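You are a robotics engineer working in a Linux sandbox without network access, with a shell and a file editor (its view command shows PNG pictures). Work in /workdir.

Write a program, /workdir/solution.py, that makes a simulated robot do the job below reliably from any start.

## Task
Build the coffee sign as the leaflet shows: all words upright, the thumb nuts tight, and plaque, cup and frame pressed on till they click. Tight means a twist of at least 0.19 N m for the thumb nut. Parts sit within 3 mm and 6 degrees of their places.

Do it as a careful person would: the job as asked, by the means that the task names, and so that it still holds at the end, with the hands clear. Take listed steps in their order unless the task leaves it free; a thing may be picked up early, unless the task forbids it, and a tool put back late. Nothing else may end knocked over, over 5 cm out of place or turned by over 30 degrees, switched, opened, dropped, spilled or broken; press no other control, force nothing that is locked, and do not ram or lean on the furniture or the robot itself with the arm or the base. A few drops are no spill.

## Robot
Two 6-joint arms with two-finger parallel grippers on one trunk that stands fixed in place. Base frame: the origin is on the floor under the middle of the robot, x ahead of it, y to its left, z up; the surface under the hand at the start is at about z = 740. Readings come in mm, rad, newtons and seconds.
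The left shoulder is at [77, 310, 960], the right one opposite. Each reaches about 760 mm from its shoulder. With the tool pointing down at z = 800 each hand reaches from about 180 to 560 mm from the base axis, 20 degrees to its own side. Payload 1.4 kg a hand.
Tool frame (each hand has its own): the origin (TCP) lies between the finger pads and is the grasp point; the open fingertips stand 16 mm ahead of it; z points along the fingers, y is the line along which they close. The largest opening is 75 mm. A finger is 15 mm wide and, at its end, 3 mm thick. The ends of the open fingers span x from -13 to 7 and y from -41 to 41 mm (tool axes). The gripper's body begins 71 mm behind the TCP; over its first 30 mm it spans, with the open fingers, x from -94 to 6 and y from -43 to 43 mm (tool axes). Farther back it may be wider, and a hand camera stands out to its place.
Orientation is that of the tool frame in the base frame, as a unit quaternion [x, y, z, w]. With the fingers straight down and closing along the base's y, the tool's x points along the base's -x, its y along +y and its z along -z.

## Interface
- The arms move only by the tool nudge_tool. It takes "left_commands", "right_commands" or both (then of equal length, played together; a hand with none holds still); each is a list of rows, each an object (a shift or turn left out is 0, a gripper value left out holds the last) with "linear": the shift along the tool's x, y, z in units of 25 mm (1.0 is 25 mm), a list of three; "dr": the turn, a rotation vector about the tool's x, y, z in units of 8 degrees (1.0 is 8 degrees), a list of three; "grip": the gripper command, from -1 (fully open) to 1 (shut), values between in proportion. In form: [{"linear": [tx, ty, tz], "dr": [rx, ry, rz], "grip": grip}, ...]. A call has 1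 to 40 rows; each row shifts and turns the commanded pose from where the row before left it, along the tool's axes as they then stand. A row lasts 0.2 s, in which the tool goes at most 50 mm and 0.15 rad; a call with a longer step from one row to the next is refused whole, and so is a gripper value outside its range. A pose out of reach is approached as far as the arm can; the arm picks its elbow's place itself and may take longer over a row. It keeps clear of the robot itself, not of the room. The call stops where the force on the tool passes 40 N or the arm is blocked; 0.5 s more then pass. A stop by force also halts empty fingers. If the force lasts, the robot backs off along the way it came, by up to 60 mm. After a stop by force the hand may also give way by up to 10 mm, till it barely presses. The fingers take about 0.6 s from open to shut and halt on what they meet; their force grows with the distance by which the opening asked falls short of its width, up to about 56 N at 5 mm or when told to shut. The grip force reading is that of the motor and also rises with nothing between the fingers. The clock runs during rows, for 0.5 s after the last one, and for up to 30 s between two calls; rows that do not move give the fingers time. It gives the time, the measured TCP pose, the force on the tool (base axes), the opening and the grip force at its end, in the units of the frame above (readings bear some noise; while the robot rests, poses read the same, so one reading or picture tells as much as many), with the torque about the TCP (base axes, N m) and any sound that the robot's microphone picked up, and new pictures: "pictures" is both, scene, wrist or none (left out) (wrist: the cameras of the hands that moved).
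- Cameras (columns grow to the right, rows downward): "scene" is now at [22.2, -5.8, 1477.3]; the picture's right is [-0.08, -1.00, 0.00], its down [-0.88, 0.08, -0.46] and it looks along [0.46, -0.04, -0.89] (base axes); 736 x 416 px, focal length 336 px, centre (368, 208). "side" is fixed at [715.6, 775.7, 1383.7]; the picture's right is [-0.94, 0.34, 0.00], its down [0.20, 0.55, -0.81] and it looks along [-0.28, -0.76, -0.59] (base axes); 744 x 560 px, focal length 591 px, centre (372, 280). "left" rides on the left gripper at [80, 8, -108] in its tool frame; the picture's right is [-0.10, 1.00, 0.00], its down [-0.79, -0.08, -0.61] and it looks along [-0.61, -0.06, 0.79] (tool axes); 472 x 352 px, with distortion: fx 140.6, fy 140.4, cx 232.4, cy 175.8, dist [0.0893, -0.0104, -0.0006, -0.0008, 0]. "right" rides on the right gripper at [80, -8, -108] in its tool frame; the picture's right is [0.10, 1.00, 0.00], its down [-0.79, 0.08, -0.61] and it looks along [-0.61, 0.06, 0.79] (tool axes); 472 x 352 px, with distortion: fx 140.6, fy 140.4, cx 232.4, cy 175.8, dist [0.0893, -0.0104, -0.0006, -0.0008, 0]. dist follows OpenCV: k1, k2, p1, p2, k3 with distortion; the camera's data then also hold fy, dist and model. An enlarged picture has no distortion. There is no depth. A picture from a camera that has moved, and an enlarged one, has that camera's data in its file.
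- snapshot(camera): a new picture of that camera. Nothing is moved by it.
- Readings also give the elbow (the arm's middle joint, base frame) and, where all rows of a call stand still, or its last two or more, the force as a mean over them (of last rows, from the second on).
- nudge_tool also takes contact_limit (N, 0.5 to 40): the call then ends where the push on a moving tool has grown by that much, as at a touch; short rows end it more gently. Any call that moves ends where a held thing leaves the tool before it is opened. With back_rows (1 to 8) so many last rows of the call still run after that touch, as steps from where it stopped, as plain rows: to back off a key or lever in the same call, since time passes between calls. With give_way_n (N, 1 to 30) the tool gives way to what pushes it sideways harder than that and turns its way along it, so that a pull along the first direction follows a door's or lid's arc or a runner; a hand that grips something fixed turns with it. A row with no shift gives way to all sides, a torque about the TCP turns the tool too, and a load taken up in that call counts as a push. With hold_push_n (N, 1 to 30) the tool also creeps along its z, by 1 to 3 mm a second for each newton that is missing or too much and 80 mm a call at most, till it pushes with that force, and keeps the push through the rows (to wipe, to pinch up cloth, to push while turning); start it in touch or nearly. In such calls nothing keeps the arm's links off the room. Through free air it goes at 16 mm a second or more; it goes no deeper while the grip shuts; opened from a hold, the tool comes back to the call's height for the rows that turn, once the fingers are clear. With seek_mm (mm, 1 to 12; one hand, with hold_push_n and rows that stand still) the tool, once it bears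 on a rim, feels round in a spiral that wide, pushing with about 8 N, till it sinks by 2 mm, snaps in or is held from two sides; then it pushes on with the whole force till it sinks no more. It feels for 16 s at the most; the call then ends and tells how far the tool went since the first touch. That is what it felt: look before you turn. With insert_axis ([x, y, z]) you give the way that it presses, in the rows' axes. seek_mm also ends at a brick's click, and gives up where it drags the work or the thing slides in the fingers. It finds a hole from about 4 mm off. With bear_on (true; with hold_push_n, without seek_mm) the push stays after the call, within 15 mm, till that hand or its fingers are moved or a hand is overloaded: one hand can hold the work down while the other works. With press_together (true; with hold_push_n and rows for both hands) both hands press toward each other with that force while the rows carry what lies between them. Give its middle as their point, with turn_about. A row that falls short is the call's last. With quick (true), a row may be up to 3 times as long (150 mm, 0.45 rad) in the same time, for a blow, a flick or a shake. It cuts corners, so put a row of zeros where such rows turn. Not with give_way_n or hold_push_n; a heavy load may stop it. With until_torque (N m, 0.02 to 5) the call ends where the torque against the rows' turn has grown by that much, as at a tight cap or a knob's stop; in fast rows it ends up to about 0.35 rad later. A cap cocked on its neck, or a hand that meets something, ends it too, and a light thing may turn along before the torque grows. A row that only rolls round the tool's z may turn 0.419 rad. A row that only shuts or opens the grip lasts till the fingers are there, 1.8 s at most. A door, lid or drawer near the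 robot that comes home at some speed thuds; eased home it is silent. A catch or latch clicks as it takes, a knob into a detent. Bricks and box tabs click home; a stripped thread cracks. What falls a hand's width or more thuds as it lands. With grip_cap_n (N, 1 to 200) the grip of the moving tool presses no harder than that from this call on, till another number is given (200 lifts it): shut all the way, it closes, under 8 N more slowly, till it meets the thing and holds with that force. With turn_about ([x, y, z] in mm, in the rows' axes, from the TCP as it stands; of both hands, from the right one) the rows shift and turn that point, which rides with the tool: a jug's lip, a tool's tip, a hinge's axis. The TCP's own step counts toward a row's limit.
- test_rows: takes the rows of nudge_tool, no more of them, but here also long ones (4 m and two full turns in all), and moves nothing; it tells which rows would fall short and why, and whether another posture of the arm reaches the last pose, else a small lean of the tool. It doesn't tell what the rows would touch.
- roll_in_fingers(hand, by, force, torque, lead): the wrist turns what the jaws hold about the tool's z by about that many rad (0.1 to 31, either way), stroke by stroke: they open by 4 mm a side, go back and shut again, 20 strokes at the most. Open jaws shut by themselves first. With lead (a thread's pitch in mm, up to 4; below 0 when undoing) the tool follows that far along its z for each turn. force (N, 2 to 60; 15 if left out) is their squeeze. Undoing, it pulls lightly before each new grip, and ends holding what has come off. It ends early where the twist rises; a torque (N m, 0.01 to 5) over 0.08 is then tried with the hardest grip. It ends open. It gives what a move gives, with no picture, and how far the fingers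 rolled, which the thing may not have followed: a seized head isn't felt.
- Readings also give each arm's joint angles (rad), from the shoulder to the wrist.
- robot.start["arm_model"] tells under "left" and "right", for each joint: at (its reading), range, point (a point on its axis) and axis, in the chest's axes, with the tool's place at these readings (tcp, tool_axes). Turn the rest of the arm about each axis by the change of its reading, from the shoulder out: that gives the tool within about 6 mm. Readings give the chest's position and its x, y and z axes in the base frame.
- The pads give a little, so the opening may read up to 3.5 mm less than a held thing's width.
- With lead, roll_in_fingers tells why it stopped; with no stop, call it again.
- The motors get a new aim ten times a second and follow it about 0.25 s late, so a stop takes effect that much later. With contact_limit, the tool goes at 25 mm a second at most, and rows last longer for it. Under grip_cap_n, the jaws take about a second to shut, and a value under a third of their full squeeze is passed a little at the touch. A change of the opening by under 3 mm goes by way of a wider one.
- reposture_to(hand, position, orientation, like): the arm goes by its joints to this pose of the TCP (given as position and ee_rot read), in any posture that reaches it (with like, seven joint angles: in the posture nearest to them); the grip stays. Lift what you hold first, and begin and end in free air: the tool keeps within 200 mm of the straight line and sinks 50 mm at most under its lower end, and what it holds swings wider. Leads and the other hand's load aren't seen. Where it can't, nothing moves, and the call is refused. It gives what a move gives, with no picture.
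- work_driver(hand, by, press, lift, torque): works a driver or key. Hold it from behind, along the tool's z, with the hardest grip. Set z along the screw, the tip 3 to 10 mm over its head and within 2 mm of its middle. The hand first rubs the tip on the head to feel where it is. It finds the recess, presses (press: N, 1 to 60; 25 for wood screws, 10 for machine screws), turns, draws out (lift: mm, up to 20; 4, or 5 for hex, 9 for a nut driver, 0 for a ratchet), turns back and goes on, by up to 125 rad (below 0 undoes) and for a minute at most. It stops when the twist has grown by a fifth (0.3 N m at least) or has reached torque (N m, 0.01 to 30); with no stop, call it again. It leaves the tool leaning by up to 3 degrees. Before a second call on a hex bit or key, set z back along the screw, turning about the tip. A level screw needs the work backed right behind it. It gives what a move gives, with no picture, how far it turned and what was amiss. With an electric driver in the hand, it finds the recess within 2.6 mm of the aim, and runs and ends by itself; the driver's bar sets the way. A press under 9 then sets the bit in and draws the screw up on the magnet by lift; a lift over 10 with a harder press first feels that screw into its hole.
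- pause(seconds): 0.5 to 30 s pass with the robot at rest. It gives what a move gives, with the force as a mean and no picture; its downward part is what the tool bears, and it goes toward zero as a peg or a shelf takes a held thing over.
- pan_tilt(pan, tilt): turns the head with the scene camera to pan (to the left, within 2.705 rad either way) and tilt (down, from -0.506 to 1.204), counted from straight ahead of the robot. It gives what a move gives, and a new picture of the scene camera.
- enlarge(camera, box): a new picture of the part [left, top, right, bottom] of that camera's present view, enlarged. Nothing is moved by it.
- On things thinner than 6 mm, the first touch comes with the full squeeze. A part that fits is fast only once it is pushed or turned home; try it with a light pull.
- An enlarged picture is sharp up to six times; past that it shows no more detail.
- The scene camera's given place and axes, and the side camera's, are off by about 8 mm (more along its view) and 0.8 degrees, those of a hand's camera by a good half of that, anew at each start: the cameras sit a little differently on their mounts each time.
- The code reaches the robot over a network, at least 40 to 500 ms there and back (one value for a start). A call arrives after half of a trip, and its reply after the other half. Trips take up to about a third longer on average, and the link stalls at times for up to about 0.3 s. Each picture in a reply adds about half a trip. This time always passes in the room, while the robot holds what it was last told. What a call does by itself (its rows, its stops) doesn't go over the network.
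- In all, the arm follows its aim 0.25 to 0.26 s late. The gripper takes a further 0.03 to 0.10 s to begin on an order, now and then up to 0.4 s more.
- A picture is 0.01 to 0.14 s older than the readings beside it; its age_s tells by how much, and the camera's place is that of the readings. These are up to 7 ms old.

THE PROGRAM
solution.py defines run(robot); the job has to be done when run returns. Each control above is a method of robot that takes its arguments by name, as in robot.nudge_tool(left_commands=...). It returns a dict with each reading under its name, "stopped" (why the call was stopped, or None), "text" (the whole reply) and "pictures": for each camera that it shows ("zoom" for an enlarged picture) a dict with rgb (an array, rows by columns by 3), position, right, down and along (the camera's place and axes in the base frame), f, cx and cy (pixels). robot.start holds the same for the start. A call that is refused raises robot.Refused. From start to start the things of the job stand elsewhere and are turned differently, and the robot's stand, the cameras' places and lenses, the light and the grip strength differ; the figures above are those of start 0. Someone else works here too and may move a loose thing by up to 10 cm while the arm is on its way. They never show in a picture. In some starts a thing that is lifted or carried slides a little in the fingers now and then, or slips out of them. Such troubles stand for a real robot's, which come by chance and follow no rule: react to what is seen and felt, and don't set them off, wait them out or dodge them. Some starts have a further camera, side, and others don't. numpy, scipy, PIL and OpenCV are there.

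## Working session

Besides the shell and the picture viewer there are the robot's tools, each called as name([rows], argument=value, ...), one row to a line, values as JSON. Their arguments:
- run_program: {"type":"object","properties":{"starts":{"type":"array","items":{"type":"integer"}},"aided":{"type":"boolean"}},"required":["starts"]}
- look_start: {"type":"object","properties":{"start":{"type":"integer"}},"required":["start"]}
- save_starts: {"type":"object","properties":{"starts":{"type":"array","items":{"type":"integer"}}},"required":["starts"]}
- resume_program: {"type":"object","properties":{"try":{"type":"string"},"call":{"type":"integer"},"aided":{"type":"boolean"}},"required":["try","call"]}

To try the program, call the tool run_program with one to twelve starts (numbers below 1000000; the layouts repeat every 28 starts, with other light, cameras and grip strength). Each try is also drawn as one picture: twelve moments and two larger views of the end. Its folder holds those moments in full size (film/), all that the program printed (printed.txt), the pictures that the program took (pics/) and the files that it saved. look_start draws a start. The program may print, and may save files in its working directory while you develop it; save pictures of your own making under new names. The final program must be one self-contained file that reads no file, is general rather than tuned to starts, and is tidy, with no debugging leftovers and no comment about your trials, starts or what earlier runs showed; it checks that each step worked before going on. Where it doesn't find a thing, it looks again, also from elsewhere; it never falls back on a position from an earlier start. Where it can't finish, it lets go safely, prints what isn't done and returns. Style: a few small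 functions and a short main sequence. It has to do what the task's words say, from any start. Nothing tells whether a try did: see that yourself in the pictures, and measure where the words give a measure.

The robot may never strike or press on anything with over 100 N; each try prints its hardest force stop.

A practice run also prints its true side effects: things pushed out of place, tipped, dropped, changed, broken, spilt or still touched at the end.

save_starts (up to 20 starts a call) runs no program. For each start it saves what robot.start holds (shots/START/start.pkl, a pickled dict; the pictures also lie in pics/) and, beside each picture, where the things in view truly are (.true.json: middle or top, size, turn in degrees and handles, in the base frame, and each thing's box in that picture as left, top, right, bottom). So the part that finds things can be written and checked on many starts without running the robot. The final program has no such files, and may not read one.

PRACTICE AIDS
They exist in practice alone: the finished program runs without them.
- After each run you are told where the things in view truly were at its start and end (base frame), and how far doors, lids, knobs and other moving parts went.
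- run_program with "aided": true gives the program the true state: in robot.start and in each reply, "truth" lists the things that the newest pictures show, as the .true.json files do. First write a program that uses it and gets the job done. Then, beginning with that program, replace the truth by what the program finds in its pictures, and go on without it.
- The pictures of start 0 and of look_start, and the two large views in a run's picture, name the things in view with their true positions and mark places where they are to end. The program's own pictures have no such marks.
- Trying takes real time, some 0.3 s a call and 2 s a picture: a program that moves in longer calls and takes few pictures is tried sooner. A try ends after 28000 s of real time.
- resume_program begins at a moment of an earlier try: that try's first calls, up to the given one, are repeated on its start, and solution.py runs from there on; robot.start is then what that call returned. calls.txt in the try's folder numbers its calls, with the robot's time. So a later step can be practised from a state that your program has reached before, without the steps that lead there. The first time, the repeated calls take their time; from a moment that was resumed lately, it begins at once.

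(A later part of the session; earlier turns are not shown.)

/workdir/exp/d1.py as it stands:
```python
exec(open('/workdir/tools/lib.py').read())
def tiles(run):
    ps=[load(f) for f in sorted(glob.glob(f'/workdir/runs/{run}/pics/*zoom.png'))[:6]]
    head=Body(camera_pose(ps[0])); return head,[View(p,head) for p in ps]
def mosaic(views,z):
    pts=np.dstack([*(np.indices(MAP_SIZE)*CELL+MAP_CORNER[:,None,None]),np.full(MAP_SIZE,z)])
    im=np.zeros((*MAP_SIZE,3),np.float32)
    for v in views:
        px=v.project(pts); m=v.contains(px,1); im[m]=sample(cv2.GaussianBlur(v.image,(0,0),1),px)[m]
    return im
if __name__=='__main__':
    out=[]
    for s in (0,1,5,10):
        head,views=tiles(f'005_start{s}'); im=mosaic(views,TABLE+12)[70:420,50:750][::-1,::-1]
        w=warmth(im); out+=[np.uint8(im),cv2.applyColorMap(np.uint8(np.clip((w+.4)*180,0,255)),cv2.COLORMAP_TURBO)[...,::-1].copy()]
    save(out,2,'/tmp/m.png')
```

```bash
cd /workdir && sed -n 1230,1698p solution.py
```

```text
    """
    options = []
    for way in circle(0, 0, 1, 4):
        behind = way * ((part.shape.outline @ way).min() - 20)
        rakes = Grips(0, [(*behind, 3)], axis=(1, 0, 0), leans=range(-48, 49, 8))
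        places = np.array([part.pose @ pose((*(15 * step * way), 0)) for step in range(8)])
        gaps = gaps_at(bench, part, places)
        goals = 2 * grip_costs(bench, part, places).min((1, 2)) + 3 * (gaps < 10) + np.cumsum(1 + 10 * (gaps < 2))
        hands = np.maximum.accumulate(grip_costs(bench, part, places, rakes))
        options += [(hands[step + 1] + goals[step], rakes, places[step + 1]) for step in range(2, 7)]
    costs, rakes, end = min(options, key=lambda option: option[0].min())
    arm, number = cheapest(bench, part, costs)
    return arm, rakes.poses[number], end


def best_stroke(bench, nut):
    """The arm that turns a nut best even if the board creeps away, its grip at a stroke's start, and the angle."""
    costs = grip_costs(bench, nut, np.array([nut.pose, pose((12, 0, 0)) @ nut.pose])).max(0)
    step = costs.shape[1] // 12
    worst = np.maximum.accumulate([np.roll(costs, k * step, axis=1) for k in range(8)])[1:]
    angles = np.arange(1, 8) * 30 * DEG
    totals = worst + 30 / angles[:, None, None]
    longest = totals.min((1, 2)).argmin()
    arm, grip = cheapest(bench, nut, totals[longest])
    return arm, GRIPS[NUT].poses[grip], angles[longest]


# ---------------------------------------------------------------- handling

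ROLL, TILT = -78 * DEG, 61 * DEG    # as far as the hand can turn a nut and a rail over without touching the table


def reach_for(bench, thing, arm, grip, opening):
    """Lines the fingers up just above a thing till a look confirms it, and lowers them to their place on it."""
    bench.visit(arm, hovering(thing.pose @ grip))
    arm.open_to(opening)
    aslant = thing in bench.loose() and bench.retries in (2, 4)      # what keeps being missed may lie on something
    for _ in range(3):
        bench.look(arm, {thing.parent or thing: spread(2, 3) if aslant else sliding(2, 3)})
        if length((arm.tool.pose - raised(thing.pose @ grip, 17))[:3, 3] * (1, 1, 0.4)) < 2.5:
            break
        arm.settle(raised(thing.pose @ grip, 17), 1.0)
    arm.glide(thing.pose @ grip, pace=3)
    if (arm.tool.pose - thing.pose @ grip)[2, 3] > 6:
        raise Failure(f"the fingers do not get down at the {thing.name}")


def grasp(thing, arm, width):
    arm.open_to(0)
    if not width - 4 < arm.opening < width + 1.5:
        raise Failure(f"the fingers missed the {thing.name}")


def pick_up(bench, part, costs, higher=0):
    """Lifts a part by the cheapest of its grips. Returns the arm that holds it."""
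    grips = GRIPS[part.shape]
    arm, number = cheapest(bench, part, costs)
    grip = raised(grips.poses[number], higher)
    reach_for(bench, part, arm, grip, grips.opening)
    arm.grasp = untwist(twist(inv(arm.tool.pose) @ part.pose @ grip) * (1, 0, 1, 0, 1, 0)) @ inv(grip)
    grasp(part, arm, grips.width)
    arm.held, part.parent, part.local = part, arm.tool, arm.grasp
    arm.glide(hovering(arm.tool.pose))
    return arm


def withdraw(arm, opening):
    """Opens the fingers where they are and lifts them clear."""
    arm.held = None
    arm.open_to(opening)
    arm.trim(0.5)
    arm.glide(hovering(arm.tool.pose))


def look_at_load(bench, arm, over_board=True):
    """Looks how the held part sits between the pads, along which it may have slid."""
    part, axes = arm.held, adjoint(inv(arm.grasp) @ pose((0, 0, 10)))
    part.local = arm.grasp
    doubts = {part: axes @ spread((1.2, 0.4, 0.8), (0.4, 2.5, 0.4)) @ axes.T}
    if over_board:
        corners = apply(part.pose, part.shape.corners)
        bench.look(arm, doubts | {bench.board: sliding(1.5, 1)}, corners if part.shape in (NUT, CUP) else None, corners)
    else:
        bench.look(arm, doubts)
    if length(offsets(part, arm.tool.pose @ arm.grasp)).max() > 2.5:
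        arm.grasp = part.local


def offsets(part, target):
    """How far each corner of a part is from where it would be at a target pose."""
    return apply(part.pose, part.shape.corners) - apply(target, part.shape.corners)


def push(arm, depth, force):
    """Lowers the tool step by step, by a depth at most, till it bears with a force, and eases off."""
    start, height, idle = arm.aim, arm.read[2, 3], arm.force[2]
    for above, below in itertools.pairwise(np.linspace(0, depth, int(depth / 3.5) + 2)):
        went = arm.follow([raised(start, -step) for step in np.linspace(above, below, 4)[1:]])
        if not went or (arm.force[2] - idle > force and arm.read[2, 3] > height - below + 1):
            break
    if went and arm.force[2] - idle > 4:
        arm.follow([raised(start, arm.read[2, 3] - height)] * 2)


def slide(arm, way):
    """Eases the tool sideways, bearing down a little, till it has gone this way or sinks."""
    start, step = arm.read, np.r_[unit(way), -0.15]
    for count in range(1, 16):
        arm.follow([pose(step) @ arm.aim])
        gone = (arm.read - start)[:3, 3]
        if gone[:2] @ unit(way) > length(way) or gone[2] < -1.5:
            break
    arm.follow([pose((*(-0.5 * count * step[:2]), 0)) @ arm.aim])


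def set_down(bench, arm, spot):
    """Lowers the held part on to the table. Returns how far above the spot it came to a stop."""
    bench.visit(arm, hovering(spot @ inv(arm.held.local)))
    with contextlib.suppress(Failure):
        look_at_load(bench, arm, over_board=False)
    arm.settle(raised(spot @ inv(arm.grasp), 7), 1.0)
    push(arm, 9, 8)
    return (arm.tool.pose - spot @ inv(arm.grasp))[2, 3]


def lay_down(bench, arm, spot, surveyed=False):
    """Lays the held part on the table; not if it meets something that has got there since the last survey."""
    part = arm.held
    if set_down(bench, arm, spot) > 4.5 and not surveyed:
        raise Failure(f"something lies under the {part.name}")
    part.parent, part.local = None, spot
    withdraw(arm, GRIPS[part.shape].opening)


def put_aside(bench, arm):
    """Lays the held part down where it is best picked up again."""
    there = seat_costs(bench, arm.held).min(0)
    here = np.full(there.shape, BLOCKED)
    here[bench.arms.index(arm), arm.grip_number()] = 0
    lay_down(bench, arm, stopover(bench, arm.held, here, there)[2], surveyed=True)


def carry(bench, part, costs, spot):
    """Takes a part to another place on the table."""
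    arm = pick_up(bench, part, costs)
    lay_down(bench, arm, spot)
    bench.look(arm, {part: sliding(2, 3)})


def clear_way(bench, thing, goal):
    """Carries off the loose parts that lie where a thing is going to be slid."""
    lane, board = np.zeros(MAP_SIZE, np.uint8), goal if thing is bench.board else bench.board.pose
    stamp(lane, np.vstack([apply(thing.pose, thing.shape.corners), apply(goal, 1.1 * thing.shape.corners)]), 1)
    for part in bench.loose():
        if part is not thing and lane[cells(apply(part.pose, part.shape.points))].any():
            there = 3 * reach_costs(bench, GRIPS[part.shape], board @ part.seats).min(0)
            carry(bench, part, *stopover(bench, part, grip_costs(bench, part, part.pose), there, lane)[1:])


def rake(bench, part):
    """Slides a part that no hand can grasp to where one can."""
    arm, grip, goal = best_rake(bench, part)
    clear_way(bench, part, goal)
    reach_for(bench, part, arm, grip, 0)
    arm.glide(goal @ grip, pace=4)
    withdraw(arm, 0)
    survey(bench)


def roll_over(bench, nut):
    """Rolls a tumbled nut back by a quarter turn, about the line between the pads; makes room for that first."""
    tipped = pose(turn=(ROLL, 0, 0))
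    tipped = raised(tipped, -apply(tipped, nut.shape.corners)[:, 2].min())
    there = BLOCKED * np.array([abs(tool[0, 1]) < 0.99 or apply(tool, hand_points(NUT_WIDTH))[:, 2].min() < 1
                                for tool in tipped @ GRIPS[nut.shape].poses])
    here = grip_costs(bench, nut, nut.pose)
    if (here + there).min() > 10:
        return carry(bench, nut, *stopover(bench, nut, here, there)[1:])
    _, costs, spot = stopover(bench, nut, here + there, there, tipped=tipped)
    lay_down(bench, pick_up(bench, nut, costs), spot)
    survey(bench)


def tip_over(bench, rail):
    """Rolls a rail by a quarter turn: stands it on an edge, tilted past its balance, and draws the fingers away."""
    tipped, here = pose((0, 0, 13), (TILT, 0, 0)), grip_costs(bench, rail, rail.pose)
    _, costs, spot = stopover(bench, rail, here, 0 * here, tipped=tipped)
    arm = pick_up(bench, rail, costs, higher=3)
    set_down(bench, arm, raised(spot, -8))
    push(arm, 6, 4)
    arm.held, rail.parent, rail.local = None, None, spot @ inv(tipped) @ pose((0, -11, 0))
    arm.open_to(19)
    arm.follow([pose(-step * rail.pose[:3, 1]) @ arm.aim for step in range(2, 30, 2)])
    withdraw(arm, 19)


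def fetch(bench, part):
    """Gets a part into a hand, held so that it can go on one of its seats. Returns the arm and that seat."""
    twins = bench.loose(part.shape) if part.shape is not TAG else []
    heres, theres = [grip_costs(bench, t, t.pose) for t in twins], [seat_costs(bench, t).min(0) for t in twins]
    reassign(twins, [[min((here + there).min(), 30) for here in heres] for there in theres])
    for _ in range(9):
        if part not in bench.things:
            raise Failure(f"the {part.name} was not found")
        here, there = grip_costs(bench, part, part.pose), seat_costs(bench, part)
        direct = here + there.min(0)
        if here.min() >= BLOCKED:
            rake(bench, part)
            continue
        if part.shape is not part.upright:
            roll_over(bench, part)
            continue
        if part.shape in RAIL_HOLES and (bench.retries or bench.rail_fell) and holes_on_top(bench, part):
            tip_over(bench, part)
            tip_over(bench, part)
            continue
        if direct.min() > here.min() + there.min() + 5:
            total, first_leg, spot = stopover(bench, part, here, there.min(0))
            if total + 5 < direct.min():
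                carry(bench, part, first_leg, spot)
                continue
        arm = pick_up(bench, part, direct)
        return arm, Body(part.seats[there[:, bench.arms.index(arm), arm.grip_number()].argmin()], parent=bench.board)
    raise Failure(f"the {part.name} cannot be held as its seat needs")


def draw_board_in(bench):
    """Pulls a far board by one of its pins to where the hands can work on it upright."""
    board = bench.board
    excess = apply(board.pose, (0, 12, 0))[0] - WORK_DISTANCE
    if excess < 35:
        return
    goal = pose((-excess, 0, 0)) @ board.pose
    clear_way(bench, board, goal)
    handle = min(HANDLES, key=lambda grips: (board.pose @ grips.poses[0])[0, 3])
    costs = grip_costs(bench, board, board.pose, handle) + reach_costs(bench, handle, goal)
    arm, number = cheapest(bench, board, costs)
    reach_for(bench, board, arm, handle.poses[number], handle.opening)
    grasp(board, arm, handle.width)
    end = goal @ handle.poses[number]
    arm.glide(end, pace=4)
    arm.glide(pose((*np.clip((end - arm.tool.pose)[:2, 3], -30, 30), 0)) @ end, pace=4)     # the soft arm lags
    arm.glide(arm.tool.pose)
    withdraw(arm, 20)
    survey(bench)


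# ---------------------------------------------------------------- building

TIGHT = 0.4     # N m as read, well over the twist asked for even with the joints' friction in the reading


def line_up(bench, arm, seat, height):
    """Brings the held part exactly over its seat."""
    part = arm.held
    look_at_load(bench, arm)
    for _ in range(5):
        arm.settle(raised(seat.pose, height) @ inv(part.local))
        look_at_load(bench, arm)
        miss = offsets(part, raised(seat.pose, height))
        if length(miss[:, :2].mean(0)) < 0.55 and length(miss[:, :2]).max() < 1.0 and abs(miss[:, 2]).max() < 2.2:
            break


def way_in(part, seat):
    """Which way and how far a part that rests on its pins has to slide; a short rail slips off a long one downhill."""
    miss = offsets(part, seat)
    way = -np.average(miss[:, :2], axis=0, weights=np.exp(miss[:, 2] / 2))
    if part.shape is SHORT_RAIL and np.ptp(miss[:, 2]) > 4:
        way = way / 2 + unit(part.pose[:2, 2])
    return way + 0.4 * unit(way)


def lower(bench, arm, seat, depth, force, allowed):
    """Pushes the held part to an allowed height over its seat, sliding it where it sticks; tells if it got there."""
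    part = arm.held
    for retry in range(3):
        if retry:
            slide(arm, way_in(part, seat.pose))
        push(arm, depth, force)
        if bench.clicks:
            return True
        look_at_load(bench, arm)
        if offsets(part, seat.pose)[:, 2].max() < allowed:
            return True
    return False


def insert(bench, arm, seat):
    """Lines the held part up and lowers it over its pins; tells whether it went on, and else lifts it off."""
    part = arm.held
    entry = {TAG: STUD_TOP, NUT: STUD_TOP, SHORT_RAIL: BOARD_TOP + THICK}.get(part.shape, PEG_TOP) - seat.local[2, 3]
    line_up(bench, arm, seat, entry + 3)
    stages = {TAG: [(9, 7, entry - 3), (entry + 6, 7, 3.5)], NUT: [(18, 5, 3)]}.get(part.shape, [(entry + 24, 14, 5)])
    if all(lower(bench, arm, seat, *stage) for stage in stages):
        return True
    arm.glide(raised(arm.tool.pose, entry + 8 - offsets(part, seat.pose)[:, 2].min()), pace=3)
    return False


def place(bench, part):
    """Sets a loose part on its pins and lets go of it."""
    arm, seat = fetch(bench, part)
    bench.visit(arm, hovering(seat.pose @ inv(part.local)))
    bench.clicks.clear()
    if not any(insert(bench, arm, seat) for _ in range(4)):
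        if part.shape in RAIL_HOLES and bench.rail_fell:        # it may have landed with its holes to one side
            put_aside(bench, arm)
            tip_over(bench, part)
        raise Failure(f"the {part.name} does not go on its pins")
    if offsets(part, seat.pose)[:, 2].max() < -4 and part.shape is NUT:
        raise Failure(f"the {part.name} does not catch the thread")
    part.parent, part.local = bench.board, seat.local
    withdraw(arm, GRIPS[part.shape].opening)
    if bench.look(arm, {bench.board: sliding(2, 2)}).support(part) < SEEN and not bench.clicks:
        part.come_loose()
        raise Failure(f"the {part.name} did not stay on its seat")


def height_of(bench, arm, part):
    """Looks how high over the table a part sits on its pins."""
    before = part.local
    try:
        bench.look(arm, {part: spread((0.2, 0.2, 1.5), (0.5, 0.5, 3)), bench.board: sliding(3, 3)})
        return part.local[2, 3]
    finally:
        part.local = before


def press(bench, part, grips):
    """Presses down on a part, with shut fingers or holding it. Returns the arm that did it."""
    arm, number = cheapest(bench, part, grip_costs(bench, part, part.pose, grips))
    reach_for(bench, part, arm, grips.poses[number], grips.opening)
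    if grips.width:
        grasp(part, arm, grips.width)
    push(arm, 36, 14 if grips.width else 24)
    withdraw(arm, grips.opening)
    return arm


def press_home(bench, part):
    """Presses on a part over each of its pegs till it has snapped in.

    One that stays silent is gripped anew, which frees it, and pressed again; then it has to be seen fully down.
    """
    for retry in range(3):
        for grips in [GRIPS[part.shape]] * (retry > 0) + OVER_PEGS[part.shape]:
            arm = press(bench, part, grips)
        if bench.clicks[-1:] == ["snap"]:
            return
    if height_of(bench, arm, part) > BOARD_TOP + 1.2:
        raise Failure(f"the {part.name} does not click home")
    print(f"The {part.name} is fully down, but its click was not heard.")


def turn_nut(arm, axis, grip, sweep):
    """Turns a gripped nut clockwise. Returns the angle reached and whether it is tight.

    Once the nut resists, the hand turns slowly and bears down, so that the board doesn't turn along.
    """
    angle, torques = 0, []
    while angle < sweep - DEG:
        if 0 < len(torques) < 5 or sum(torques[-2:]) > 0.25:
            angle += 3 * DEG
            arm.follow([arm.aim_for(axis @ flat(0, 0, -angle, -min(0.6 * len(torques), 8)) @ grip)])
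            torques.append(arm.torque[2])
            if sum(torques[-2:]) > 2 * TIGHT or sum(torques[-5:]) > 4.1 * TIGHT:
                return angle, True
        elif arm.follow(arc(arm, axis, grip, angle, sweep, 0.1), until_torque=0.15):
            angle = sweep
        else:
            reached = sweep / 2 - yaw_of(flat(0, 0, sweep / 2) @ inv(axis) @ arm.tool.pose @ inv(grip))
            angle, torques = max(reached, angle), [0]
    return angle, False


def arc(arm, axis, grip, start, end, step):
    angles = np.linspace(start, end, int(abs(end - start) / step) + 2)[1:]
    return [arm.aim_for(axis @ flat(0, 0, -angle, 0) @ grip) for angle in angles]


def tighten(bench, nut):
    """Screws a nut down its stud, stroke by stroke, till it is tight."""
    arm, grip, sweep = best_stroke(bench, nut)
    stud, yaw, width = nut.seats[0, :2, 3], yaw_of(nut.pose), GRIPS[NUT].width
    bench.visit(arm, raised(nut.pose @ grip, 25))
    arm.open_to(width + 17)
    for _ in range(int(70 / sweep)):
        height = np.clip(height_of(bench, arm, nut), BOARD_TOP + TAG_THICK + 0.5, STUD_TOP)
        nut.local = flat(*stud, yaw_of(nut.local), height)
        axis = flat(*nut.pose[:2, 3], yaw, nut.pose[2, 3])
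        arm.settle(axis @ grip, 0.8)
        grasp(nut, arm, width)
        angle, tight = turn_nut(arm, raised(axis, -2 if height > THREAD_TOP - 1.5 else 0), grip, sweep)
        if tight and height < (BOARD_TOP + TAG_THICK + THREAD_TOP) / 2:
            return withdraw(arm, width + 17)
        arm.open_to(width + 17)
        arm.trim(1)
        arm.follow(arc(arm, raised(axis, 1), grip, angle, 0, 0.14))
        if tight:
            break
    raise Failure(f"the {nut.name} does not run down its stud")


def install(bench, part):
    if part.parent is None:
        place(bench, part)
    if part.shape is NUT:
        tighten(bench, part)
    elif part.shape in OVER_PEGS:
        press_home(bench, part)
    part.done = True


# ---------------------------------------------------------------- the main sequence

def regroup(bench):
    """Lifts the hands clear, finds everything again and lays down what a hand still holds."""
    for arm in bench.arms:
        if arm.held and abs(arm.opening - GRIPS[arm.held.shape].width) < 5:
            arm.trim(1)
            arm.glide(hovering(arm.tool.pose), pace=5)
        elif not arm.parked:
            if arm.held:
                arm.held.come_loose()
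                bench.rail_fell |= arm.held.shape in RAIL_HOLES
            withdraw(arm, arm.opening + SPARE_OPENING)
    survey(bench)
    for arm in bench.arms:
        if arm.held:
            put_aside(bench, arm)
            survey(bench)


@contextlib.contextmanager
def mishaps_reported(robot):
    try:
        yield
    except (Failure, robot.Refused) as mishap:
        print(f"Mishap: {mishap}.")


def attempt(bench, step, *arguments, tries=6):
    """Does a step, regrouping after each mishap; tells whether it came off."""
    for retry in range(tries):
        bench.retries = retry
        with mishaps_reported(bench.robot):
            if retry:
                regroup(bench)
            if bench.board not in bench.things:
                raise Failure("the board was not found")
            step(bench, *arguments)
            return True
    return False


def run(robot):
    bench = Bench(robot)
    with mishaps_reported(robot):
        survey(bench)
    if all(attempt(bench, Bench.calibrate, arm) for arm in reversed(bench.arms)):
        attempt(bench, draw_board_in)
        for part in bench.parts:
            if not attempt(bench, install, part) and part.parent is not bench.board:
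                break
    with mishaps_reported(robot):
        regroup(bench)
    left = [part.name for part in bench.parts if not part.done]
    print(f"Not done: {', '.join(left)}." if left else "The sign is built.")
```

View /tmp/m.png

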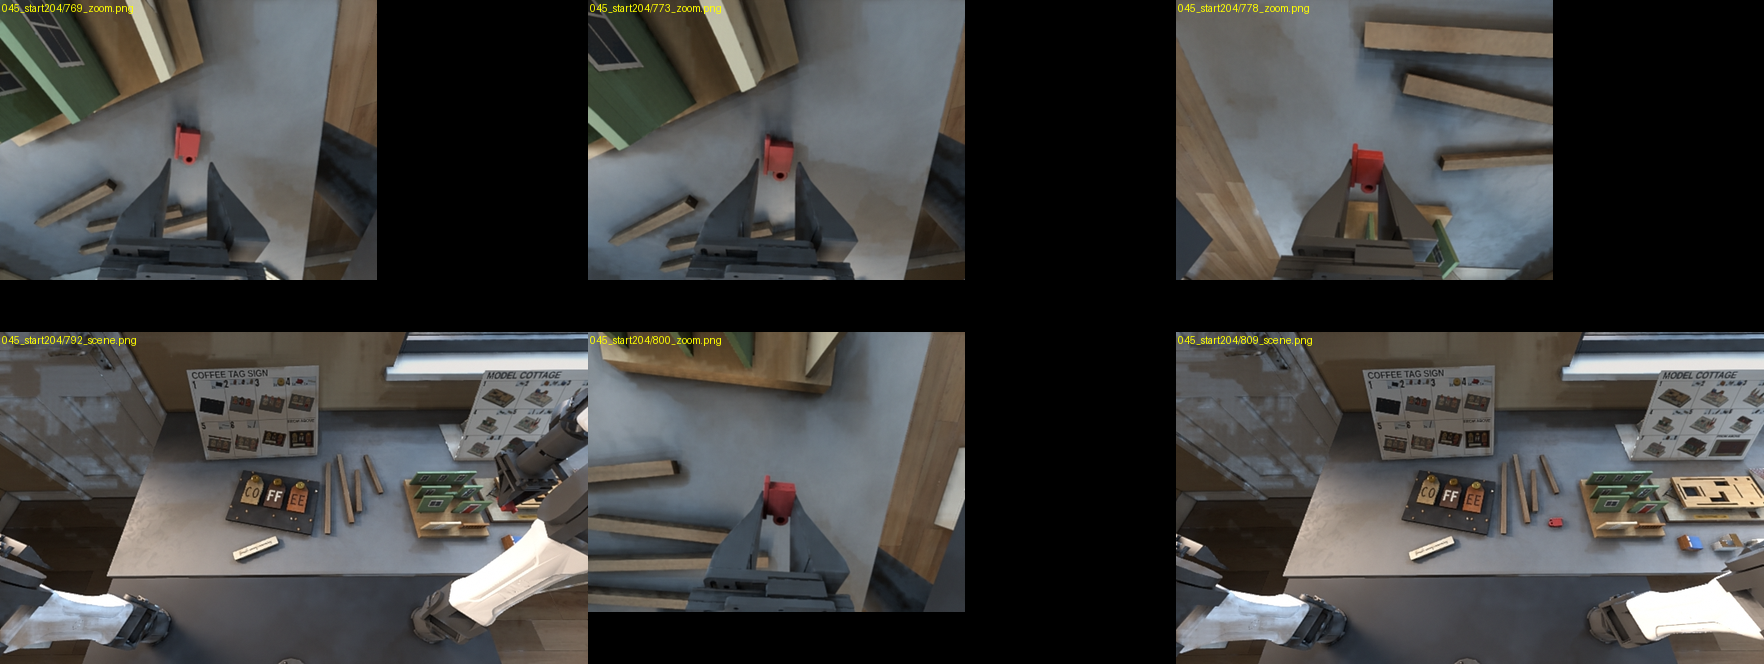

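```bash
cd /workdir && cat exp/d13.py; echo ------; cat exp/d9.py; echo ------; cat exp/d10.py; ls exp | tr '\n' ' '; cat runs/045_start206/printed.txt; nproc
```

```text
# offline: a run's surveys one after another:  run  firstpic[:seated]...
__name__='x'; exec(open('/workdir/exp/d1.py').read()); exec(open('/workdir/tools/mock.py').read())
import io
shot=lambda *a:''
run=sys.argv[1]; s=int(run.split('start')[1]); b=Bench(Fake(s)); out=[]
for arg in sys.argv[2:]:
    n,seated=map(int,arg.split(':')[:2]); cache=f'/tmp/sv_{run}_{n}.pkl'
    for p in b.parts[:seated]: p.parent,p.local=b.board,p.seats[0]
    if arg.endswith(':c') and os.path.exists(cache):
        b.head.local,ls=pickle.load(open(cache,'rb'))
        for t,l in zip([b.board,*b.parts],ls): t.local=l
        b.tabletop[:]=1; continue
    ps=[load(f'/workdir/runs/{run}/pics/{k:03d}_zoom.png') for k in range(n+1,n+7)]
    b.head.parent.local=camera_pose(ps[0]); views=[View(p,b.head) for p in ps]; b.things=[]; _LOG[0]=io.StringIO(); t0=time.time()
    for p in b.parts: p.shape=p.upright
    recognise(b,views); b.tabletop[:]=1
    pickle.dump((b.head.local,[t.local for t in [b.board,*b.parts]]),open(cache,'wb'))
    print('==',n,round(time.time()-t0),'s missing',[p.name for p in b.parts if p not in b.things]); print('\n'.join(l for l in _LOG[0].getvalue().splitlines() if os.environ.get('W','TAG') in l or 'tags' in l))
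    for t in b.loose(TAG): print(t.name,tw(t.pose),grip_costs(b,t,t.pose).min(),flush=True)
    c=np.array([*map(float,os.environ.get('C','550,340').split(',')),745]); v=max(views,key=lambda v:np.minimum(v.project(c),v.size-v.project(c)).min()); im=draw(Fit([v],b.things,{},reach=3),v); u=(2*v.project(c)).astype(int); r=260
    out.append(np.pad(im,((r,r),(r,r),(0,0)))[u[1]:u[1]+2*r,u[0]:u[0]+2*r])
save(out,3,'/tmp/a.png')
------
# offline: recognise on saved drops
exec(open('/workdir/tools/lib.py').read())
import io
KEY={TAG:'letter',NUT:'thumb',CUP:'cup',PLAQUE:'word',LONG_RAIL:'long',SHORT_RAIL:'short'}
def drops(which):
    for f in sorted(glob.glob('/workdir/runs/0[3-9]*/drops/*.pkl')):
        b,views,p,T=Up(open(f,'rb')).load()
        if any(w in p.name or w in f for w in which): yield f,b,views,p,T
def true_of(b,p,T):
    others=[q.pose[:2,3] for q in b.parts if q is not p and q.upright is p.upright]+[np.zeros(2)]
    t=sorted([t for t in T if t['name'].startswith(KEY[p.upright])],key=lambda t:-min(length(o-t['centre'][:2]) for o in others))[0]
    tb=[t for t in T if 'board' in t['name']][0]
    return t,inv(flat(*tb['centre'][:2],tb['yaw']*DEG))
if __name__=='__main__':
  out=[]
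  for f,b,views,p,T in drops(sys.argv[2:]):
    t,B=true_of(b,p,T)
    if t['centre'][2]<749: continue
    _LOG[0]=io.StringIO(); t0=time.time(); recognise(b,views); L=_LOG[0].getvalue(); open(f'/tmp/d9_{len(out)}{sys.argv[1]}.txt','w').write(L)
    c=apply(b.board.pose@B,t['centre']); name=SHAPE_NAMES()[p.upright]
    qs=sorted([float(l.split()[2]) for l in L.splitlines() if l.startswith('  perched '+name) and 'True' in l])[::-1][:3]
    print(len(out),f[18:-4],p.name,'z',t['centre'][2],'tilt',t.get('tilt',0),'|',(SHAPE_NAMES()[p.shape],(apply(p.pose,(0,0,p.shape.corners[:,2].max()/2))-c).round(),round(np.arccos(min(1,p.pose[2,2]))/DEG)) if p in b.things else None,qs,'missing',[q.name for q in b.parts if q not in b.things and q is not p],round(time.time()-t0),flush=True)
    v=max(views,key=lambda v:np.minimum(v.project(c),v.size-v.project(c)).min()); im=draw(Fit([v],b.things,{},reach=3),v); u=(2*v.project(c)).astype(int); r=190 if p.upright in(TAG,PLAQUE) else 100
    im=np.pad(im,((r,r),(r,r),(0,0)))[u[1]:u[1]+2*r,u[0]:u[0]+2*r]; im=cv2.resize(im,(300,300),interpolation=cv2.INTER_AREA); cv2.putText(im,str(len(out)),(3,20),0,.7,(255,255,0),2); out.append(im)
  save(out,5,f'/tmp/{sys.argv[1]}.png')
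------
# offline: survey from a saved state and saved tiles:  run state firstpic
exec(open('/workdir/tools/lib.py').read())
shot=lambda *a:''
run,n,first=sys.argv[1],int(sys.argv[2]),int(sys.argv[3])
b=Up(open(f'/workdir/runs/{run}/state{n}.pkl','rb')).load()
for a in b.arms:
    if a.held: a.held.come_loose(); a.held=None
fs=[f for f in sorted(glob.glob(f'/workdir/runs/{run}/pics/*.png'),key=lambda f:int(os.path.basename(f).split('_')[0])) if int(os.path.basename(f).split('_')[0])>=first]
k=[i for i,f in enumerate(fs) if 'scene' in f][0]
ps=[load(f) for f in fs[k+1:k+7]]
b.head.parent.local=camera_pose(ps[0]); views=[View(p,b.head) for p in ps]
b.things=[]; t0=time.time(); recognise(b,views); print(time.time()-t0)
for t in b.things: print(t.name,tw(t.pose))
save([draw(Fit([v],b.things,{},reach=3),v,1) for v in views],3,'/tmp/a.png')
base.py c1.py c2.py c3.py c4.py c5.py cal.pkl d1.py d10.py d11.py d12.py d13.py d2.py d3.py d4.py d5.py d6.py d7.py d8.py d9.py fk.py geo0.py h1.py h2.py h3.py h4.py m1.py m10.py m11.py m12.py m13.py m14.py m15.py m16.py m17.py m18.py m2.py m3.py m4.py m41.py m5.py m6.py m7.py m8.py m9.py n1.py n2.py n3.py t1.py t10.py t11.py t2.py t3.py t4.py t5.py t6.py t7.py t8.py t9.py w1.py Mishap: the FF tag slipped out of the fingers.
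Mishap: the fingers do not get down at the FF tag.
Mishap: the FF tag slipped out of the fingers.
Mishap: the fingers do not get down at the FF tag.
Mishap: the FF tag is not where it should be.
Mishap: no hand can get at the FF tag.
Not done: FF tag, EE tag, CO nut, FF nut, EE nut, cup, plaque, upper rail, lower rail, left rail, right rail.
2
```

```bash
cd /workdir && export OMP_NUM_THREADS=1 && time W=tag python3 exp/d13.py 045_start206 4:0:c 114:0:c 195:1:c 219:1 257:1 298:1 342:1 2>&1 | tail -60
```

```text
== 219 10 s missing []
  head [ 2.4   0.33  0.66  0.02 -0.43  0.21]  board:0.87 CO tag:0.87
  tags [[0.0, 0.74, -0.11], [0.0, 0.69, -0.16]]
  head [ 2.   -1.23  0.36 -0.08 -0.4   0.2 ]  board:0.87 CO tag:0.86
FF tag [791.27 -84.39 740.     0.     0.   179.79] 1000.0
EE tag [529.72 390.88 740.    -0.    -0.   100.23] 0.16000000000000003
== 257 9 s missing []
  head [ 2.49 -0.03  0.62  0.   -0.44  0.24]  board:0.87 CO tag:0.86
  tags [[0.0, 0.74, -0.1], [0.0, 0.54, -0.15]]
  head [ 1.75 -1.41  0.32 -0.09 -0.39  0.23]  board:0.87 CO tag:0.86
FF tag [530.08 390.95 740.    -0.    -0.   100.19] 0.16000000000000003
EE tag [791.21 -84.32 740.     0.     0.   179.66] 1000.0
== 298 9 s missing []
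  head [ 2.49  0.44  0.91  0.04 -0.45  0.3 ]  board:0.87 CO tag:0.86
  tags [[0.0, 0.39, -0.06], [0.0, 0.55, -0.17]]
  head [ 4.1   0.84  0.97  0.07 -0.55  0.31]  board:0.87 CO tag:0.85
FF tag [791.6  -84.29 740.     0.     0.   179.76] 1000.0
EE tag [ 550.17  361.53  740.      0.     -0.   -105.85] 0.16000000000000003
== 342 9 s missing []
  head [ 3.28  0.62  1.05  0.06 -0.49  0.22]  board:0.86 CO tag:0.86
  tags [[0.0, -0.01, 0.08], [0.0, 0.72, -0.15]]
  head [ 4.93  0.72  1.08  0.06 -0.59  0.24]  board:0.86 CO tag:0.87
FF tag [791.83 -84.49 740.     0.     0.   179.8 ] 1000.0
EE tag [ 550.13  360.44  740.      0.     -0.   -106.05] 0.16000000000000003
real	0m39.924s
user	0m39.319s
sys	0m0.654s
```

View /tmp/a.png

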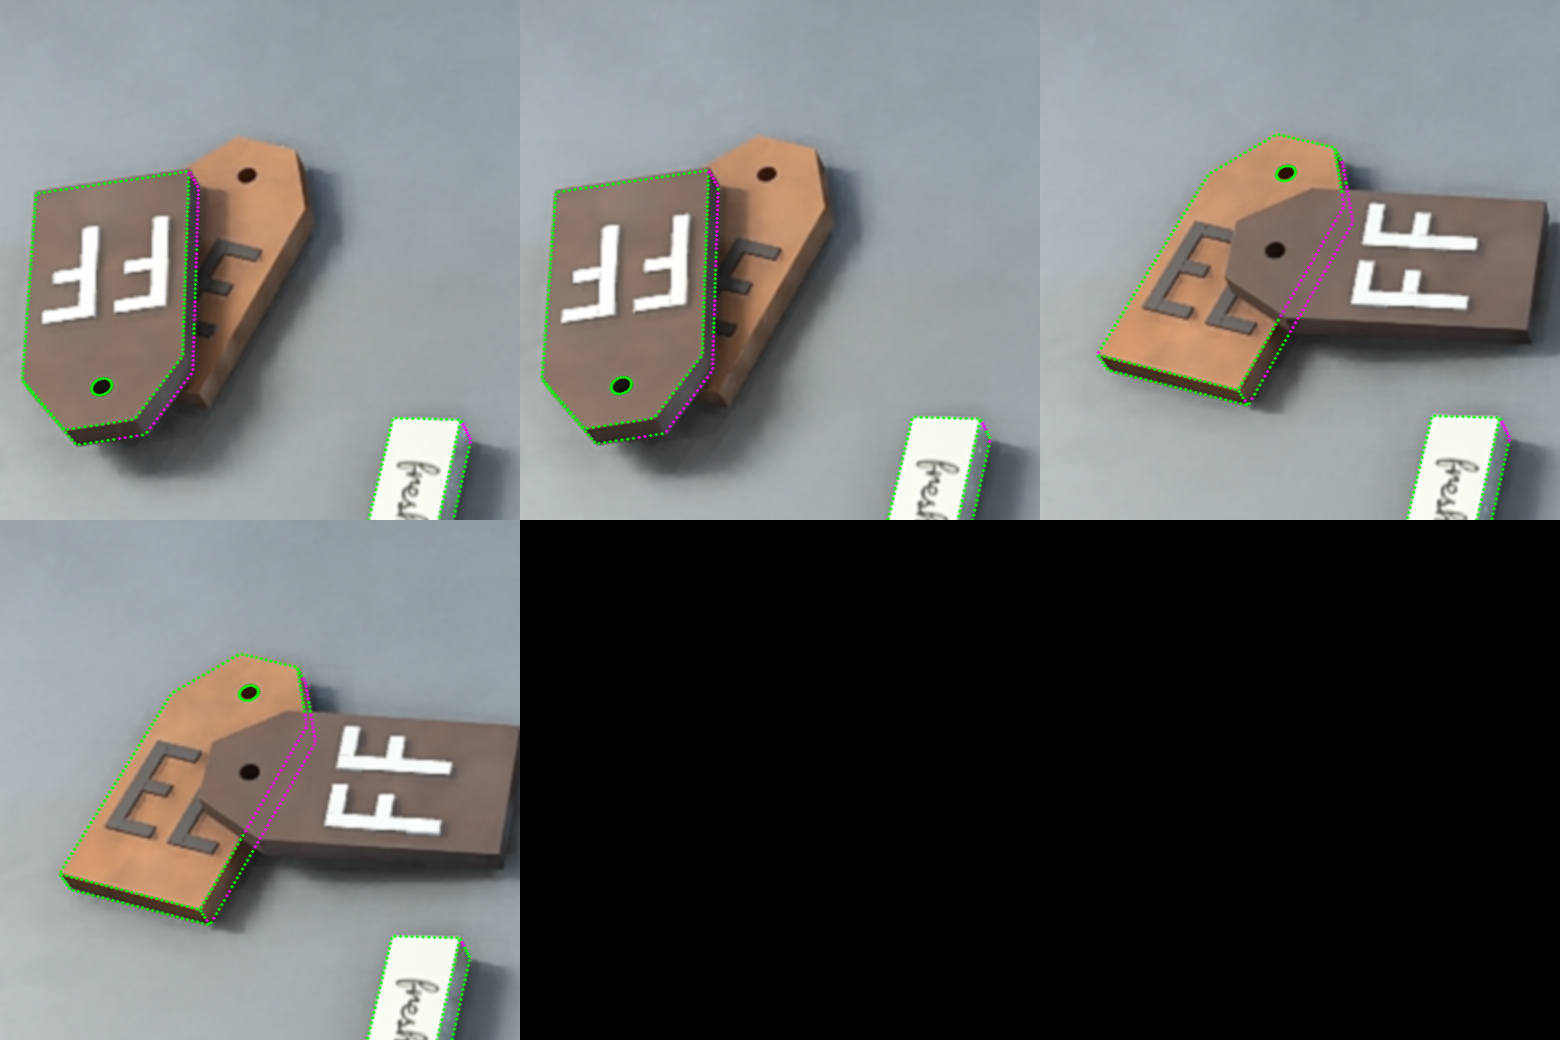

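```bash
cd /workdir && grep -n "DEV" src/i_find.py src/l_survey.py; cat tools/lib.py | head -40; sed -n 1,30p exp/d1.py; ls runs/0[3-9]*/drops/*.pkl | wc -l; cat tools/ed.py
```

```text
src/i_find.py:111:            note("  perched", SHAPE_NAMES()[body.shape], quality, is_new(body), tw(body.pose))  #DEV
src/i_find.py:133:                body.q = quality  #DEV
src/i_find.py:134:        note("  find", count, [(SHAPE_NAMES()[b.shape], round(b.q, 2), *tw(b.pose)[[0, 1, 5]].round()) for b in chosen[:count + 1]])  #DEV
src/i_find.py:163:    note("  tags", [[round(float(v), 2) for v in look.values()] for look in looks])  #DEV
src/i_find.py:171:    note("  ink", [lightness(colours_at(views, apply(way, spots))[0]).mean() for way in ways])  #DEV
src/l_survey.py:36:            fit = (  #DEV
src/l_survey.py:38:            )  #DEV
src/l_survey.py:39:            note("  head", tw(bench.head.local), shot(fit, views, "") if shape is NUT else "", " ".join(f"{t.name}:{fit.support(t):.2f}" for t in bench.things if t.parent or t is board))  #DEV
src/l_survey.py:54:    note("  dips", np.array(dips))  #DEV
import glob,json,pickle,sys,os
_f=sorted(glob.glob('/workdir/src/[a-y]_*.py')); _f.insert(1,'/workdir/tools/dev.py'); src=''.join(open(f).read() for f in _f)
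exec(compile(src,'/workdir/_all.py','exec')); open('/workdir/_all.py','w').write(src)
_LOG[0]=sys.stdout
from PIL import Image
np.set_printoptions(precision=2,suppress=True,linewidth=200)
def load(path):
    j=json.load(open(path[:-4]+'.json')); j['rgb']=np.array(Image.open(path).convert('RGB')); return j
def save(ims,cols,out='/workdir/pics/a.png'):
    w=max(i.shape[1] for i in ims);h=max(i.shape[0] for i in ims)
    M=Image.new('RGB',(w*cols,h*((len(ims)+cols-1)//cols)))
    for j,im in enumerate(ims): M.paste(Image.fromarray(im),((j%cols)*w,(j//cols)*h))
    M.save(out)
def tw(T):
    t=twist(T); t[3:]/=DEG; return t
SH={'sign board':BOARD,'letter tag':TAG,'long frame rail':LONG_RAIL,'short frame rail':SHORT_RAIL,'word plaque':PLAQUE,'cup ornament':CUP,'thumb nut':NUT}
def truth(start):
    th={}
    for f in glob.glob(f'/workdir/shots/{start%28}/pics/*.true.json'):
        for t in json.load(open(f))['things']: th[(t['name'],tuple(t['centre']))]=t
    out=[]
    for (n,c),t in sorted(th.items()):
        if n in SH:
            T=flat(c[0],c[1],(t['yaw']+(90 if n.startswith('short') else 0))*DEG)
            if n.startswith('cup'): T=T@pose((-3.8,2,0))
            out.append(Body(T,SH[n],name=n))
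    return out
def _attach(self,parent): self.local,self.parent=inv(parent.pose)@self.pose,parent
Body.attach=_attach
exec(open('/workdir/tools/lib.py').read())
def tiles(run):
    ps=[load(f) for f in sorted(glob.glob(f'/workdir/runs/{run}/pics/*zoom.png'))[:6]]
    head=Body(camera_pose(ps[0])); return head,[View(p,head) for p in ps]
def mosaic(views,z):
    pts=np.dstack([*(np.indices(MAP_SIZE)*CELL+MAP_CORNER[:,None,None]),np.full(MAP_SIZE,z)])
    im=np.zeros((*MAP_SIZE,3),np.float32)
    for v in views:
        px=v.project(pts); m=v.contains(px,1); im[m]=sample(cv2.GaussianBlur(v.image,(0,0),1),px)[m]
    return im
if __name__=='__main__':
    out=[]
    for s in (0,1,5,10):
        head,views=tiles(f'005_start{s}'); im=mosaic(views,TABLE+12)[70:420,50:750][::-1,::-1]
        w=warmth(im); out+=[np.uint8(im),cv2.applyColorMap(np.uint8(np.clip((w+.4)*180,0,255)),cv2.COLORMAP_TURBO)[...,::-1].copy()]
    save(out,2,'/tmp/m.png')
56
def sub(f,a,b):
    p='/workdir/src/'+f+'.py' if '/' not in f else f; s=open(p).read(); assert s.count(a)==1,(f,s.count(a),a); open(p,'w').write(s.replace(a,b))

def cut(f,start,end,new):
    p='/workdir/src/'+f+'.py'; s=open(p).read(); i=s.index(start); j=s.index(end,i+1) if end else len(s); open(p,'w').write(s[:i]+new+s[j:])
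```

```bash
cd /workdir && export OMP_NUM_THREADS=1 && (python3 exp/d9.py old tag nut cup plaque rail > /tmp/old.txt 2>&1 &) ; sleep 4; sed -n 92,175p src/i_find.py; sed -n 14,45p src/l_survey.py; cat exp/t11.py; cat /tmp/f.sh
```

```text
        return unit(np.vstack([apply(t.pose, t.shape.points[t.shape.edges_seen(apply(inv(t.pose), eye))[0]]) - eye
                               for t in things]))

    def perched(self, shape, known):
        """Qualities and bodies for a shape that may have fallen on the known things, and lie there aslant."""
        heights, explained = height_map(known), KDTree(self.sightlines(known))

        def is_new(body):
            return (explained.query(self.sightlines([body]))[0] > 0.003).mean() > 0.5

        higher = Overview(self.views, THICK + 18)
        guesses = (raised(guess, 18) for guess in higher.guesses(shape, footprints(known, 30)))
        for guess in itertools.islice((guess for guess in guesses if is_new(Body(guess, shape))), 6):
            body = self.identify(shape, guess, [], ())[1]
            for reach in (16, 8):
                places = [self.at_height(body.local, TABLE + z) for z in range(38, 0, -3)]
                rests = [resting(body.shape, place, heights) for place in places]
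                body.local = rests[np.argmin(abs(np.subtract(rests, places)[:, 2, 3]))]
                quality = Fit(self.views, [body], {body: spread((4, 4, 1), (2, 2, 5))}, known, reach).quality(body)
            note("  perched", SHAPE_NAMES()[body.shape], quality, is_new(body), tw(body.pose))  #DEV
            if is_new(body):
                yield quality, body

    def find(self, things, area, known, expected, riders):
        """Bodies for things of one shape: where they were last seen, or else within an area.

        They lie clear of the known things, or on top of these or of those that are expected but not yet found.
        """
        shape, count, found, chosen = things[0].shape, len(things), [], []
        last = [flat(*thing.local[:2, 3], yaw_of(thing.local)) for thing in things if thing.local[2, 3] > TABLE / 2]
        for guess in itertools.chain(last, self.guesses(shape, area & ~footprints(known, 8))):
            if not footprints([body for quality, body in found if quality > CERTAIN], 4)[cells(guess[:, 3])]:
                found.append(self.identify(shape, guess, known, riders))
            if sum(quality > CERTAIN for quality, _ in found) == count or len(found) > 4 * count + 8:
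                break
        found = [(quality, body) for quality, body in found if clear_of(known, body)]
        if last and known and sum(quality > CERTAIN for quality, _ in found) < count:
            found += [(quality - 0.12, body) for quality, body in self.perched(shape, known + expected)]
        for quality, body in sorted(found, key=lambda pair: -pair[0] - self.standing(pair[1], known)):
            if quality > SEEN and clear_of(chosen, body):
                chosen.append(body)
                body.q = quality  #DEV
        note("  find", count, [(SHAPE_NAMES()[b.shape], round(b.q, 2), *tw(b.pose)[[0, 1, 5]].round()) for b in chosen[:count + 1]])  #DEV
        return chosen[:count]

    def clutter(self, things):
        """Heights for what else stands on the table: patches of dense, bold edges, the taller the wider they are."""
        contrast = self.contrast * ~footprints(things, 18)
        contrast[:footprints(things).any(1).argmax()] = 0       # in front of the kit the table ends
        bold = np.uint8(ndimage.uniform_filter(np.float32(contrast > 0.3), 25) > 0.12)
        busy = (contrast > 0.1) * grown(bold, 66)
        solid = (1 - grown(1 - grown(busy, 36), 36)) * ~footprints(things, 14)
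        depth = CELL * cv2.distanceTransform(solid, cv2.DIST_L2, 3)
        depth *= grown(np.uint8(depth > 30), 50)
        return TABLE + np.clip(np.minimum(3 * (depth - 3), 16 + 1.5 * depth), 0, 200)


def reassign(things, costs):
    """Deals the poses of like things out anew; costs has a row for each thing and a column for each pose."""
    poses = [things[k].local for k in optimize.linear_sum_assignment(np.reshape(costs, [len(things)] * 2))[1]]
    for thing, local in zip(things, poses):
        thing.local = local


def read_tags(views, tags, bodies):
    """Which of the tags each body is: FF has letters lighter than its ground, and EE is the reddest."""
    face, looks = np.dstack([*np.mgrid[-25:25, -45:25], np.full((50, 70), TAG_THICK)]), []
    for body in bodies:
        colours = colours_at(views, apply(body.pose, face))[0]
        light, (red, green, _) = lightness(colours), np.median(colours, (0, 1)) + 1
        looks.append({"CO tag": 0, "FF tag": 5 * (light.mean() - np.median(light)), "EE tag": red / green - 1.33})
    note("  tags", [[round(float(v), 2) for v in look.values()] for look in looks])  #DEV
    return [tags[k] for k in optimize.linear_sum_assignment([[-look[tag.name] for tag in tags] for look in looks])[1]]


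def read_plaque(views, plaque):
    """Turns the plaque's pose round if its words run the other way."""
    ways = [plaque.local, plaque.local @ flat(0, 0, np.pi, 0)]
    spots = prism(PLAQUE_INK, THICK)[:, None] + prism(circle(0, 0, 1, 8), 0)
    note("  ink", [lightness(colours_at(views, apply(way, spots))[0]).mean() for way in ways])  #DEV
    plaque.local = min(ways, key=lambda way: lightness(colours_at(views, apply(way, spots))[0]).mean())


def recognise(bench, views):
    """Adds to the known things those that are missing and show in these pictures."""
    overview, board = Overview(views), bench.board
    area = np.zeros(MAP_SIZE, np.uint8)
    stamp(area, rectangle(160, 840, -660, 660), 1)
    area = (area > 0) & (bench.fixtures < TABLE + 20)
    for shape in (BOARD, TAG, LONG_RAIL, PLAQUE, SHORT_RAIL, CUP, NUT):
        missing = [thing for thing in (board, *bench.parts)
                   if thing.shape is shape and thing.parent is None and thing not in bench.things]
        riders = [part for part in bench.parts if part.parent in missing]
        expected = [part for part in bench.parts if part not in bench.things and abs(part.pose[2, 3] - TABLE) < 0.5]
        found = overview.find(missing, area, bench.things, expected, riders) if missing else []
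        if found and shape is TAG:
            missing = read_tags(views, missing, found)
        for thing, body in zip(missing, found):
            thing.local, thing.shape = body.pose, body.shape
            bench.things += [thing, *riders]
        if board not in bench.things:
            return
        if shape in (BOARD, NUT) and views[0].camera is bench.head:
            doubts = {thing: sliding(3, 2) if bench.tabletop.any() else sliding(40, 4)
                      for thing in (board, *bench.loose())}
            fit = (  #DEV
            Fit(views, bench.things, {bench.head: spread(8, 0.8), **doubts}, reach=14 if shape is BOARD else 5)
            )  #DEV
            note("  head", tw(bench.head.local), shot(fit, views, "") if shape is NUT else "", " ".join(f"{t.name}:{fit.support(t):.2f}" for t in bench.things if t.parent or t is board))  #DEV
            overview = Overview(views)
        if found and shape is PLAQUE:
            read_plaque(views, *missing)


def holes_on_top(bench, rail):
# mock build with the real clutter map of a run
__name__='x'; exec(open('/workdir/exp/d1.py').read()); exec(open('/workdir/tools/mock.py').read()); exec(open('/workdir/src/z_main.py').read())
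import io,re; Bench.calibrate=lambda b,a:0; shot=lambda *a:''
def survey(b):
    for a in b.arms: b.park(a)
for run in sys.argv[1:]:
    s=int(run.split('start')[1]); _LOG[0]=io.StringIO(); b=Bench(Fake(s))
    ps=[load(f) for f in sorted(glob.glob(f'/workdir/runs/{run}/pics/*zoom.png'),key=lambda f:int(os.path.basename(f).split('_')[0]))[:6]]
    b.head.parent.local=camera_pose(ps[0]); views=[View(p,b.head) for p in ps]; recognise(b,views); cl=Overview(views,0).clutter(b.things)
    if os.environ.get('OLD'): cl=np.load('/tmp/h193.npy'); cl[footprints(b.things,4)]=TABLE
    _LOG[0]=io.StringIO(); t0=time.time(); b=mock_bench(s%28); b.fixtures=np.maximum(b.fixtures,cl)
    h=b.heights(); Image.fromarray(np.uint8(np.clip((h-TABLE)*1.2+30*(h>TABLE),0,255))[::-1,::-1]).save(f'/tmp/h_{s}.png')
    survey(b); attempt(b,draw_board_in)
    for p in b.parts:
        if not attempt(b,install,p): break
    L=_LOG[0].getvalue(); print(run,'done',sum(p.done for p in b.parts),round(time.time()-t0),flush=True); print('\n'.join(re.findall('^  way.*|^MISHAP.*',L,re.M)),flush=True)
OMP_NUM_THREADS=1 python3 exp/t9.py "$@" | tr -d "'[](,)" | sed -e 's/calls.*puts/puts/' -e 's/\.0//g' | cut -c1-200
```

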